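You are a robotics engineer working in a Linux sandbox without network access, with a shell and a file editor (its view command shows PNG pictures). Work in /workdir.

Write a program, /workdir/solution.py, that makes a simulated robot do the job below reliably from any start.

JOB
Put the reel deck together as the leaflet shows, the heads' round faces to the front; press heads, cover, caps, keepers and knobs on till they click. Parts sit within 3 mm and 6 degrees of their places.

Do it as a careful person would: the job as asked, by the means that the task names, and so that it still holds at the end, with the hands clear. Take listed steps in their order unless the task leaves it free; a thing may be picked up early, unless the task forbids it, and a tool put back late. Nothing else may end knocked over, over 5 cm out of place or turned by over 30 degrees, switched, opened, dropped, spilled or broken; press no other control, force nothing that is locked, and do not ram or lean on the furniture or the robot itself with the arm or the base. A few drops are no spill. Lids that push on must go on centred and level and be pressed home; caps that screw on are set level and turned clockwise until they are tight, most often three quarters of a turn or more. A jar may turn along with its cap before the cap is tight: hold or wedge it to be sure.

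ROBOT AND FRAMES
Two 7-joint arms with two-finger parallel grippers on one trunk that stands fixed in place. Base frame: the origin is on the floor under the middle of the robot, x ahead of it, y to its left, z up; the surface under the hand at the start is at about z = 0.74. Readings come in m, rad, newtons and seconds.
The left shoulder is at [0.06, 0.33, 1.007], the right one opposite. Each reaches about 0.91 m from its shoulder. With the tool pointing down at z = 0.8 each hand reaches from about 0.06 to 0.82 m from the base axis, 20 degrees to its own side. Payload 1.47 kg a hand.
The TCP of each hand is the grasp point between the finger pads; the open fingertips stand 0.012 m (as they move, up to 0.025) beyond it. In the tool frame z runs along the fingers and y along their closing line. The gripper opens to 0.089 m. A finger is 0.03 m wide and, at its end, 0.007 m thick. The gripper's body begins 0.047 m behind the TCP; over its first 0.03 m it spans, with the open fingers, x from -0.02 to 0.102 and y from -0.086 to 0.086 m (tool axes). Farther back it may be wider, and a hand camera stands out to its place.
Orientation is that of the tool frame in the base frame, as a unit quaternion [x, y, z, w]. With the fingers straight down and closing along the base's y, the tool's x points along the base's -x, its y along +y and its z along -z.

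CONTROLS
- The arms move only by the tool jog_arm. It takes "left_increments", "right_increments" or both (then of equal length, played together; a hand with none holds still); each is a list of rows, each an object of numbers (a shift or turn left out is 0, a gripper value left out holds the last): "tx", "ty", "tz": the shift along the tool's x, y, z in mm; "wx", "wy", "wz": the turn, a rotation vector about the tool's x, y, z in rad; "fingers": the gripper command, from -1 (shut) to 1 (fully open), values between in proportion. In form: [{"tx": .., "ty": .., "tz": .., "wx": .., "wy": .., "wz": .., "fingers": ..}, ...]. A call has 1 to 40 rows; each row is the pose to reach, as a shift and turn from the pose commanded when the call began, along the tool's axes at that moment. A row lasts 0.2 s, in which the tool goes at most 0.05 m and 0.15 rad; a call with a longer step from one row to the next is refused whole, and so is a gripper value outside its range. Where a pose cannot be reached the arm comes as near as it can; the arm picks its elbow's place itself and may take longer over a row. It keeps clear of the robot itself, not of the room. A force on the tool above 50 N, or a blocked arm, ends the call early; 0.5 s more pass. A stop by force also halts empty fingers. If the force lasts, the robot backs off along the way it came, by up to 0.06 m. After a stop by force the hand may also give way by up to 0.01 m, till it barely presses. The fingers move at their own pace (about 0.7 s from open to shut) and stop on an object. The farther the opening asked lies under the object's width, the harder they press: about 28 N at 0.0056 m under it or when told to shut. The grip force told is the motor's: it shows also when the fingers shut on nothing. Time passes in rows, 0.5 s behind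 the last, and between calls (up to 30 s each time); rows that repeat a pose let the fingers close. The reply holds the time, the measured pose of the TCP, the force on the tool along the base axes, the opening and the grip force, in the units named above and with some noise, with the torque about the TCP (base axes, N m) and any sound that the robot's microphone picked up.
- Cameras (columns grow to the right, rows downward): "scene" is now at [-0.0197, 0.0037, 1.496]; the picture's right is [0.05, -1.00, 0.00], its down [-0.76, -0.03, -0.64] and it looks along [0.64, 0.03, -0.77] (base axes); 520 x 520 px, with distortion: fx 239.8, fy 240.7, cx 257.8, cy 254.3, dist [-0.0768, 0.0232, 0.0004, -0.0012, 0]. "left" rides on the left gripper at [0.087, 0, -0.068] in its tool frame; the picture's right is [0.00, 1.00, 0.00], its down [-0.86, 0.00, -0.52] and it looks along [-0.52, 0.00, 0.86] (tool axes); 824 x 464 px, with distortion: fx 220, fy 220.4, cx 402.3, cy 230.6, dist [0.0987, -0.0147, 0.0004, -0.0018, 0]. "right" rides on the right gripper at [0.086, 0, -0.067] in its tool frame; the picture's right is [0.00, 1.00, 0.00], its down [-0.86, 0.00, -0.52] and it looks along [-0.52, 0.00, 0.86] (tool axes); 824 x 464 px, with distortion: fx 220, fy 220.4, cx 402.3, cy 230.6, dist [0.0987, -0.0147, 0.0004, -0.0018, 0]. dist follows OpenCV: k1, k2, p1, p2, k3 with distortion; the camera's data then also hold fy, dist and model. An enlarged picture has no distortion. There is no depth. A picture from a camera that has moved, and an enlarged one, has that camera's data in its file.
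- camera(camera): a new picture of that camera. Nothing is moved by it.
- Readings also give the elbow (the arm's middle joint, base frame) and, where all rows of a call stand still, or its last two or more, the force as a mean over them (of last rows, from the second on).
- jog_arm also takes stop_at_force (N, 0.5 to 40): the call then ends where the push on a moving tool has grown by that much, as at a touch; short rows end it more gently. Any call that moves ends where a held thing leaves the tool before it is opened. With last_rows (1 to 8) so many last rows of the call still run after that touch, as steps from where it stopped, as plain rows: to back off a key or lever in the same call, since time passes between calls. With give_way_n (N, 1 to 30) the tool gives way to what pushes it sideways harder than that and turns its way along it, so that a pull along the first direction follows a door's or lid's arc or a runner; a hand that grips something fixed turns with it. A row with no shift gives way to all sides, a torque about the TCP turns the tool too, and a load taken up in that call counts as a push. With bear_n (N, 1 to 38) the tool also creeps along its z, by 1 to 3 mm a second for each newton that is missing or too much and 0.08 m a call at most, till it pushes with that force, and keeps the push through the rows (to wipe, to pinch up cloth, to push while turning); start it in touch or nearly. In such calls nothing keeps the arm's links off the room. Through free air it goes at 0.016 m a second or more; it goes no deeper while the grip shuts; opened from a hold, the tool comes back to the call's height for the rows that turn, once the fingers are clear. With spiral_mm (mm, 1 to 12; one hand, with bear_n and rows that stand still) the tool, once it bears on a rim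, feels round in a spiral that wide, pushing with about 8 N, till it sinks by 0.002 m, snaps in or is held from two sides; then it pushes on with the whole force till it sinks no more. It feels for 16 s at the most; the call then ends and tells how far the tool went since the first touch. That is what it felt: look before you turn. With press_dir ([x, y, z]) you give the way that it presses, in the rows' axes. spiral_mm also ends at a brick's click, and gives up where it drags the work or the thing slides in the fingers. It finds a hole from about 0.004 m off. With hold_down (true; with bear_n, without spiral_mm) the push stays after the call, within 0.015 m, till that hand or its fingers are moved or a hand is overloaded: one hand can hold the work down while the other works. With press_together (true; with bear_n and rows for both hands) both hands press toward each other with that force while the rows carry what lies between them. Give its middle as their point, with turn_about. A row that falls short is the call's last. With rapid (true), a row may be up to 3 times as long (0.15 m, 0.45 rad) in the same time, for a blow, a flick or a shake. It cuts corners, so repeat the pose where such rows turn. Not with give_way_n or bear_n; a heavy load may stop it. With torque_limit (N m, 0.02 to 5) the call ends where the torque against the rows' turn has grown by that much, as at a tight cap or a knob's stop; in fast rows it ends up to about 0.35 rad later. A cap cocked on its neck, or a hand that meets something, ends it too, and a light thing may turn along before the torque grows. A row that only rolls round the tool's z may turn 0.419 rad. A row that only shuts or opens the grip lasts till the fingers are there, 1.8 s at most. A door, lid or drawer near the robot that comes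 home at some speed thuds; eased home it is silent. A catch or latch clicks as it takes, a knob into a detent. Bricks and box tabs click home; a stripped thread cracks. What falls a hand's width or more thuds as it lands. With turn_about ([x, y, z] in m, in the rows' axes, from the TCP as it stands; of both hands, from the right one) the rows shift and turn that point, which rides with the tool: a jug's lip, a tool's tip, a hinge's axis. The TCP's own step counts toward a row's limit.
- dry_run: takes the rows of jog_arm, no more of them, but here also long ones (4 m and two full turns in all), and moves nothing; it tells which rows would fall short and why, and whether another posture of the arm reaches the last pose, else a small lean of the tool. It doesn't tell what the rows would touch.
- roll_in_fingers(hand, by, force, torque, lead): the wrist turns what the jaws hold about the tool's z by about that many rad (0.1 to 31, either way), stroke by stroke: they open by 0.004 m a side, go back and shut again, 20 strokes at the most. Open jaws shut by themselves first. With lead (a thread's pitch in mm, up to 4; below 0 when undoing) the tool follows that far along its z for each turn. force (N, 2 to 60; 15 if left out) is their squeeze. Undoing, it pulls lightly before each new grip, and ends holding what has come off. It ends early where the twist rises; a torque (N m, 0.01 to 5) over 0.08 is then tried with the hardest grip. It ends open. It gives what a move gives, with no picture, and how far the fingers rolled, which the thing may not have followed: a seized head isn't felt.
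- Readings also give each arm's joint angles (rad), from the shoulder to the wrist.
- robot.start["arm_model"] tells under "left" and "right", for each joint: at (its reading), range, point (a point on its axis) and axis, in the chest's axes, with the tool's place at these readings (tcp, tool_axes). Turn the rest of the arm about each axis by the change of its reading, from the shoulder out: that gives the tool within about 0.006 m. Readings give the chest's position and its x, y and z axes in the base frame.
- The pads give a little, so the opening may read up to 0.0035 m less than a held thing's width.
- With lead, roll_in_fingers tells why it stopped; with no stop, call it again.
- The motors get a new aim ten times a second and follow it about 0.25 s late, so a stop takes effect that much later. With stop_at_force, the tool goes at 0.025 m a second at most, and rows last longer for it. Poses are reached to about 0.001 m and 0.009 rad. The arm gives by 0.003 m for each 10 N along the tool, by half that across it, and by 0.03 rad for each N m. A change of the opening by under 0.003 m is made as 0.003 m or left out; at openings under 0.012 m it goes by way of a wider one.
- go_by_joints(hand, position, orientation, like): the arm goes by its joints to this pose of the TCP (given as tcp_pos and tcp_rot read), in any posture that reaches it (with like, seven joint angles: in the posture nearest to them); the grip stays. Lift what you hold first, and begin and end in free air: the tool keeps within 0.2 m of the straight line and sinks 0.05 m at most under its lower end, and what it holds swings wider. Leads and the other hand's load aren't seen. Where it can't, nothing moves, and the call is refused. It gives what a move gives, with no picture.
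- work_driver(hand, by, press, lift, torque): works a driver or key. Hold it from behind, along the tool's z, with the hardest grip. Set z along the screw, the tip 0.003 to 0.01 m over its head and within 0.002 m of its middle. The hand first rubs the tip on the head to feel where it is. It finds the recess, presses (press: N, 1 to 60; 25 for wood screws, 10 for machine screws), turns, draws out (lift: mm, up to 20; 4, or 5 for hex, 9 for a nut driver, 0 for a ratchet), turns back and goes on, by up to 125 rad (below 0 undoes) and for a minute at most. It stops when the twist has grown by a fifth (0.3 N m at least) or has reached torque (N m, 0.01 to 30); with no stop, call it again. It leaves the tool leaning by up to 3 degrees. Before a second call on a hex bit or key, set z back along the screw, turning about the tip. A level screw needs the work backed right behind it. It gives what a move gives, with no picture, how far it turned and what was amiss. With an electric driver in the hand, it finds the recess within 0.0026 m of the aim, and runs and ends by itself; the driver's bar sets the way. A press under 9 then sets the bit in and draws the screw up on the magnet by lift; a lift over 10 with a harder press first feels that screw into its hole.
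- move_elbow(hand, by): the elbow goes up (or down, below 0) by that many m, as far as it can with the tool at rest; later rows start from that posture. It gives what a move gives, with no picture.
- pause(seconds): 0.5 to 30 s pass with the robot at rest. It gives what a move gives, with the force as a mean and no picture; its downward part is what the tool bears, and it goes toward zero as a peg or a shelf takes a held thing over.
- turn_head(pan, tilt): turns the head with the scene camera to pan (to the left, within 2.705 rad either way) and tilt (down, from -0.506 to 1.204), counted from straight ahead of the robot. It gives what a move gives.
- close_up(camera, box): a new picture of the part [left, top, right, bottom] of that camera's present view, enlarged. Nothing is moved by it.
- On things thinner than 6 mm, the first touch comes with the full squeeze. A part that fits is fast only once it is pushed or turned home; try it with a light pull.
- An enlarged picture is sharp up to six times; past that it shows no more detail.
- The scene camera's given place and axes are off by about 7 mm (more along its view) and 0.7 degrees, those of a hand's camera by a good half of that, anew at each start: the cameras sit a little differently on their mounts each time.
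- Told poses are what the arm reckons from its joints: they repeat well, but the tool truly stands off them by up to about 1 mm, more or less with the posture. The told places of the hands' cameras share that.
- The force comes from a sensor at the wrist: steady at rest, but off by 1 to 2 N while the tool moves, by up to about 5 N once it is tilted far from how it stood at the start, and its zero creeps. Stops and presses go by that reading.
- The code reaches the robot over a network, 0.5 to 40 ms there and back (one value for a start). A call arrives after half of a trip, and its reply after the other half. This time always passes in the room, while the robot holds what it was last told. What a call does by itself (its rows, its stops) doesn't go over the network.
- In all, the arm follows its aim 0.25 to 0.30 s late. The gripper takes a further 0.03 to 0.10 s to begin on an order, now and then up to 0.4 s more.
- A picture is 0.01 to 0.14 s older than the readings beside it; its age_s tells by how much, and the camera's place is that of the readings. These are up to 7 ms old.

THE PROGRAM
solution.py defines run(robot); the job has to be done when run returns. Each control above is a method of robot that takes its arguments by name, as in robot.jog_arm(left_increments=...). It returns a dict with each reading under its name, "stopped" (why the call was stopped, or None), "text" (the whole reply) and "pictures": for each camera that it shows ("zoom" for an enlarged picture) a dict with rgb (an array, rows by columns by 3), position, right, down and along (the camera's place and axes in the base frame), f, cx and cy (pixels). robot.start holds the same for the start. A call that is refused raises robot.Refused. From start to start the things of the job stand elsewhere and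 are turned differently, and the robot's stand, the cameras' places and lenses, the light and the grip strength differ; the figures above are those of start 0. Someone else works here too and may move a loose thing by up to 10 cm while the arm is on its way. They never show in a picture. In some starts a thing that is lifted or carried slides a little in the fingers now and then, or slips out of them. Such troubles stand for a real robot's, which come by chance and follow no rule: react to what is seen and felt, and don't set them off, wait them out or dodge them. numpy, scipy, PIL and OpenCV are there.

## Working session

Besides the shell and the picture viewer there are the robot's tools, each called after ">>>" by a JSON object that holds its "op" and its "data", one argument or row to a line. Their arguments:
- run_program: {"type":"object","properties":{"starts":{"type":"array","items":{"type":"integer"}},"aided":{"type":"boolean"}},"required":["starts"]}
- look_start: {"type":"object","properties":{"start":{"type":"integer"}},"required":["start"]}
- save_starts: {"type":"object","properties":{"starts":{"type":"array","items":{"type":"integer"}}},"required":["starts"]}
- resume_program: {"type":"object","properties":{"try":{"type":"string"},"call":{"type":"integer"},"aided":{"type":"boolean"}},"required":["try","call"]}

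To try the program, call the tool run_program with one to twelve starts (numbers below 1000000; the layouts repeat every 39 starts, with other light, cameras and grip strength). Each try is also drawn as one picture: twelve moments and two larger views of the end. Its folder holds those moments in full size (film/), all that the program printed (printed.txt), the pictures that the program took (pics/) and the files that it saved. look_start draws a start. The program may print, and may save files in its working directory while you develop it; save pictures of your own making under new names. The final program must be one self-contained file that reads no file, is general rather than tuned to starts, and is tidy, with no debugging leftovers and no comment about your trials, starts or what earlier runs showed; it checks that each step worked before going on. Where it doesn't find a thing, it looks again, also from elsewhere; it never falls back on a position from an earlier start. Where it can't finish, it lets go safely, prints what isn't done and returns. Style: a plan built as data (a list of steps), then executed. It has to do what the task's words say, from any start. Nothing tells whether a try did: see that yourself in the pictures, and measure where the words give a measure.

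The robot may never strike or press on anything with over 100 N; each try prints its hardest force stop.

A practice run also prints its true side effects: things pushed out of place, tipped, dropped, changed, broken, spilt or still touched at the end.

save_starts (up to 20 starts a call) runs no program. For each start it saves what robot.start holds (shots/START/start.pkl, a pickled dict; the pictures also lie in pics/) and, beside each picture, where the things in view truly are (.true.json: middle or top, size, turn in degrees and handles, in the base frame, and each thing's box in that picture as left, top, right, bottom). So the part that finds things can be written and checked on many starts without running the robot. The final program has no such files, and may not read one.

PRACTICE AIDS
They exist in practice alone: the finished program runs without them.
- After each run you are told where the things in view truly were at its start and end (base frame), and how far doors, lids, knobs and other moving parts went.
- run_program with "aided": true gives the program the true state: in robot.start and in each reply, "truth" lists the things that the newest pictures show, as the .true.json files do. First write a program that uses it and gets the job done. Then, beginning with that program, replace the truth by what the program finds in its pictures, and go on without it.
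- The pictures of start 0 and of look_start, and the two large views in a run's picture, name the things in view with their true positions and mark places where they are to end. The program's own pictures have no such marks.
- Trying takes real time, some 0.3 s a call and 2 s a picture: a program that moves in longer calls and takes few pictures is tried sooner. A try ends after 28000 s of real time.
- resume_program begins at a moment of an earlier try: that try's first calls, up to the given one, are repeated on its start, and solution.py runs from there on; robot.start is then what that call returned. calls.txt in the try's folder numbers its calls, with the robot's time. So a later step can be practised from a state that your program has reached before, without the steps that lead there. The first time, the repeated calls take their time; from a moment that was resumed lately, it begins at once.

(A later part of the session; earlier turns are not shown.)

```bash
cd /workdir; cmp solution.py runs/038_start88/solution.py && cmp solution.py runs/039_start37/solution.py && echo "solution.py is the tested version"; python -c "import solution; print(solution.run)"; grep -c "truth" solution.py
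timeout 40 python - <<'E'
import glob, cv2, numpy as np
runs='035_start32 035_start33 036_start34 036_start35 036_start36 038_start38 038_start76 038_start84 038_start88'.split()
M=np.zeros((3*330,3*480,3),np.uint8)
for k,r in enumerate(runs):
    im=cv2.imread(sorted(glob.glob(f'runs/{r}/film/*.png'))[-1])
    big=cv2.imread(f'runs/{r}/film.png')[600:1000,0:640].astype(int)
    v,u=np.nonzero((big[...,0]>200)&(big[...,2]>200)&(big[...,1]<80))
    c=cv2.getRectSubPix(im,(80,55),(float(np.median(u)),float(np.median(v))+5))
    c=cv2.resize(c,None,fx=6,fy=6,interpolation=cv2.INTER_CUBIC); cv2.putText(c,r,(5,20),0,0.6,(255,0,255),2)
    M[k//3*330:k//3*330+330,k%3*480:k%3*480+480]=c
cv2.imwrite('v/a.png',M)
E
```

```text
solution.py is the tested version
<function run at 0x7f0fe9188860>
0
```

View /workdir/v/a.png

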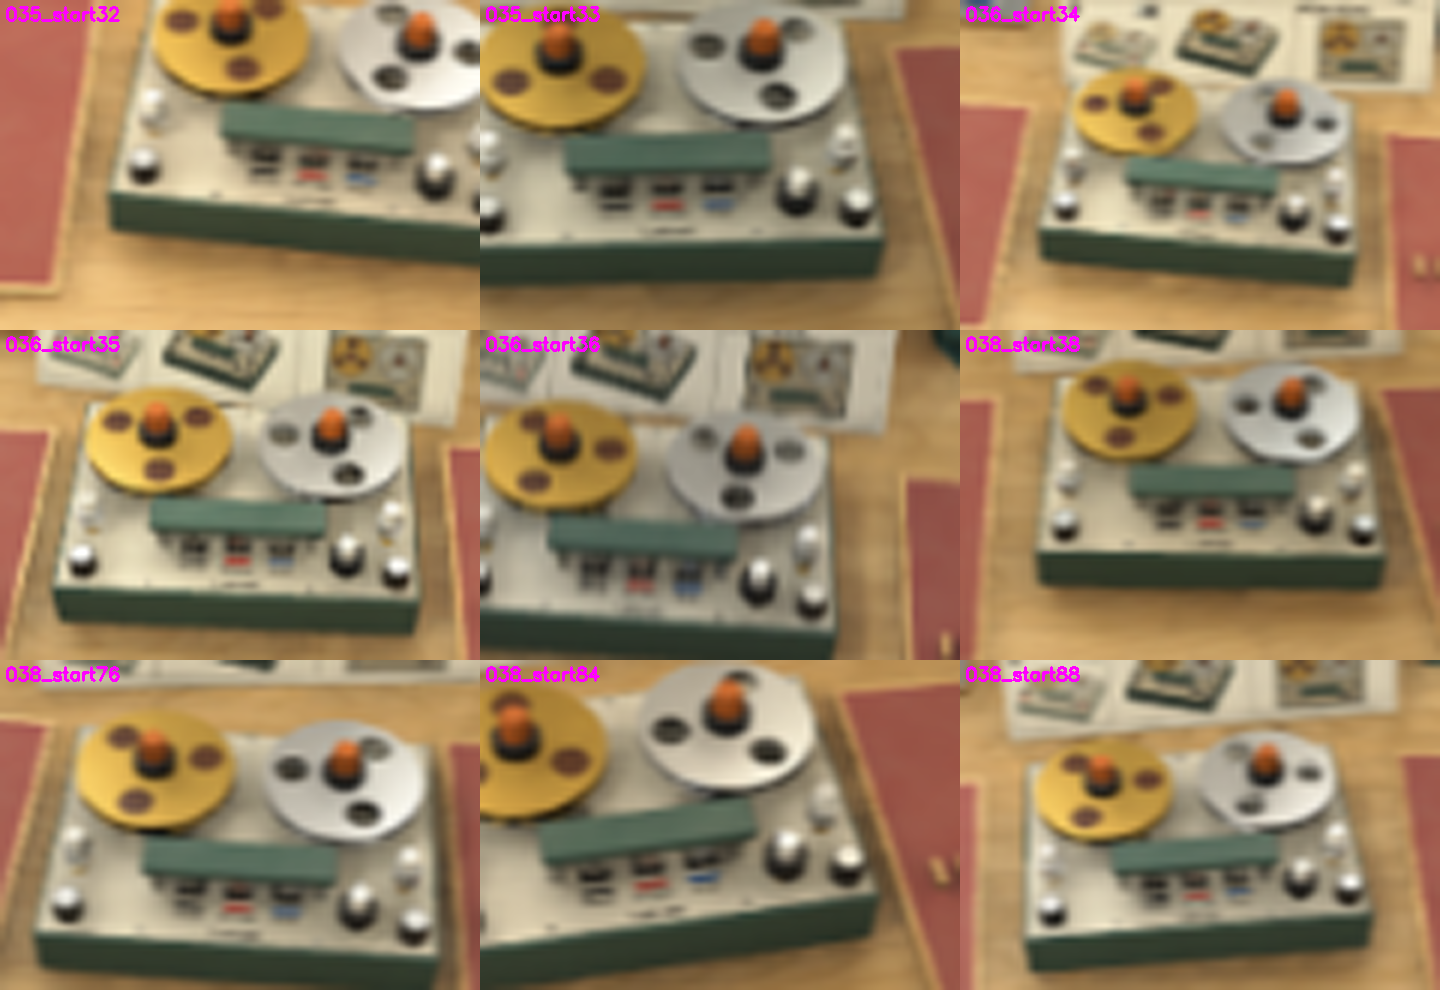

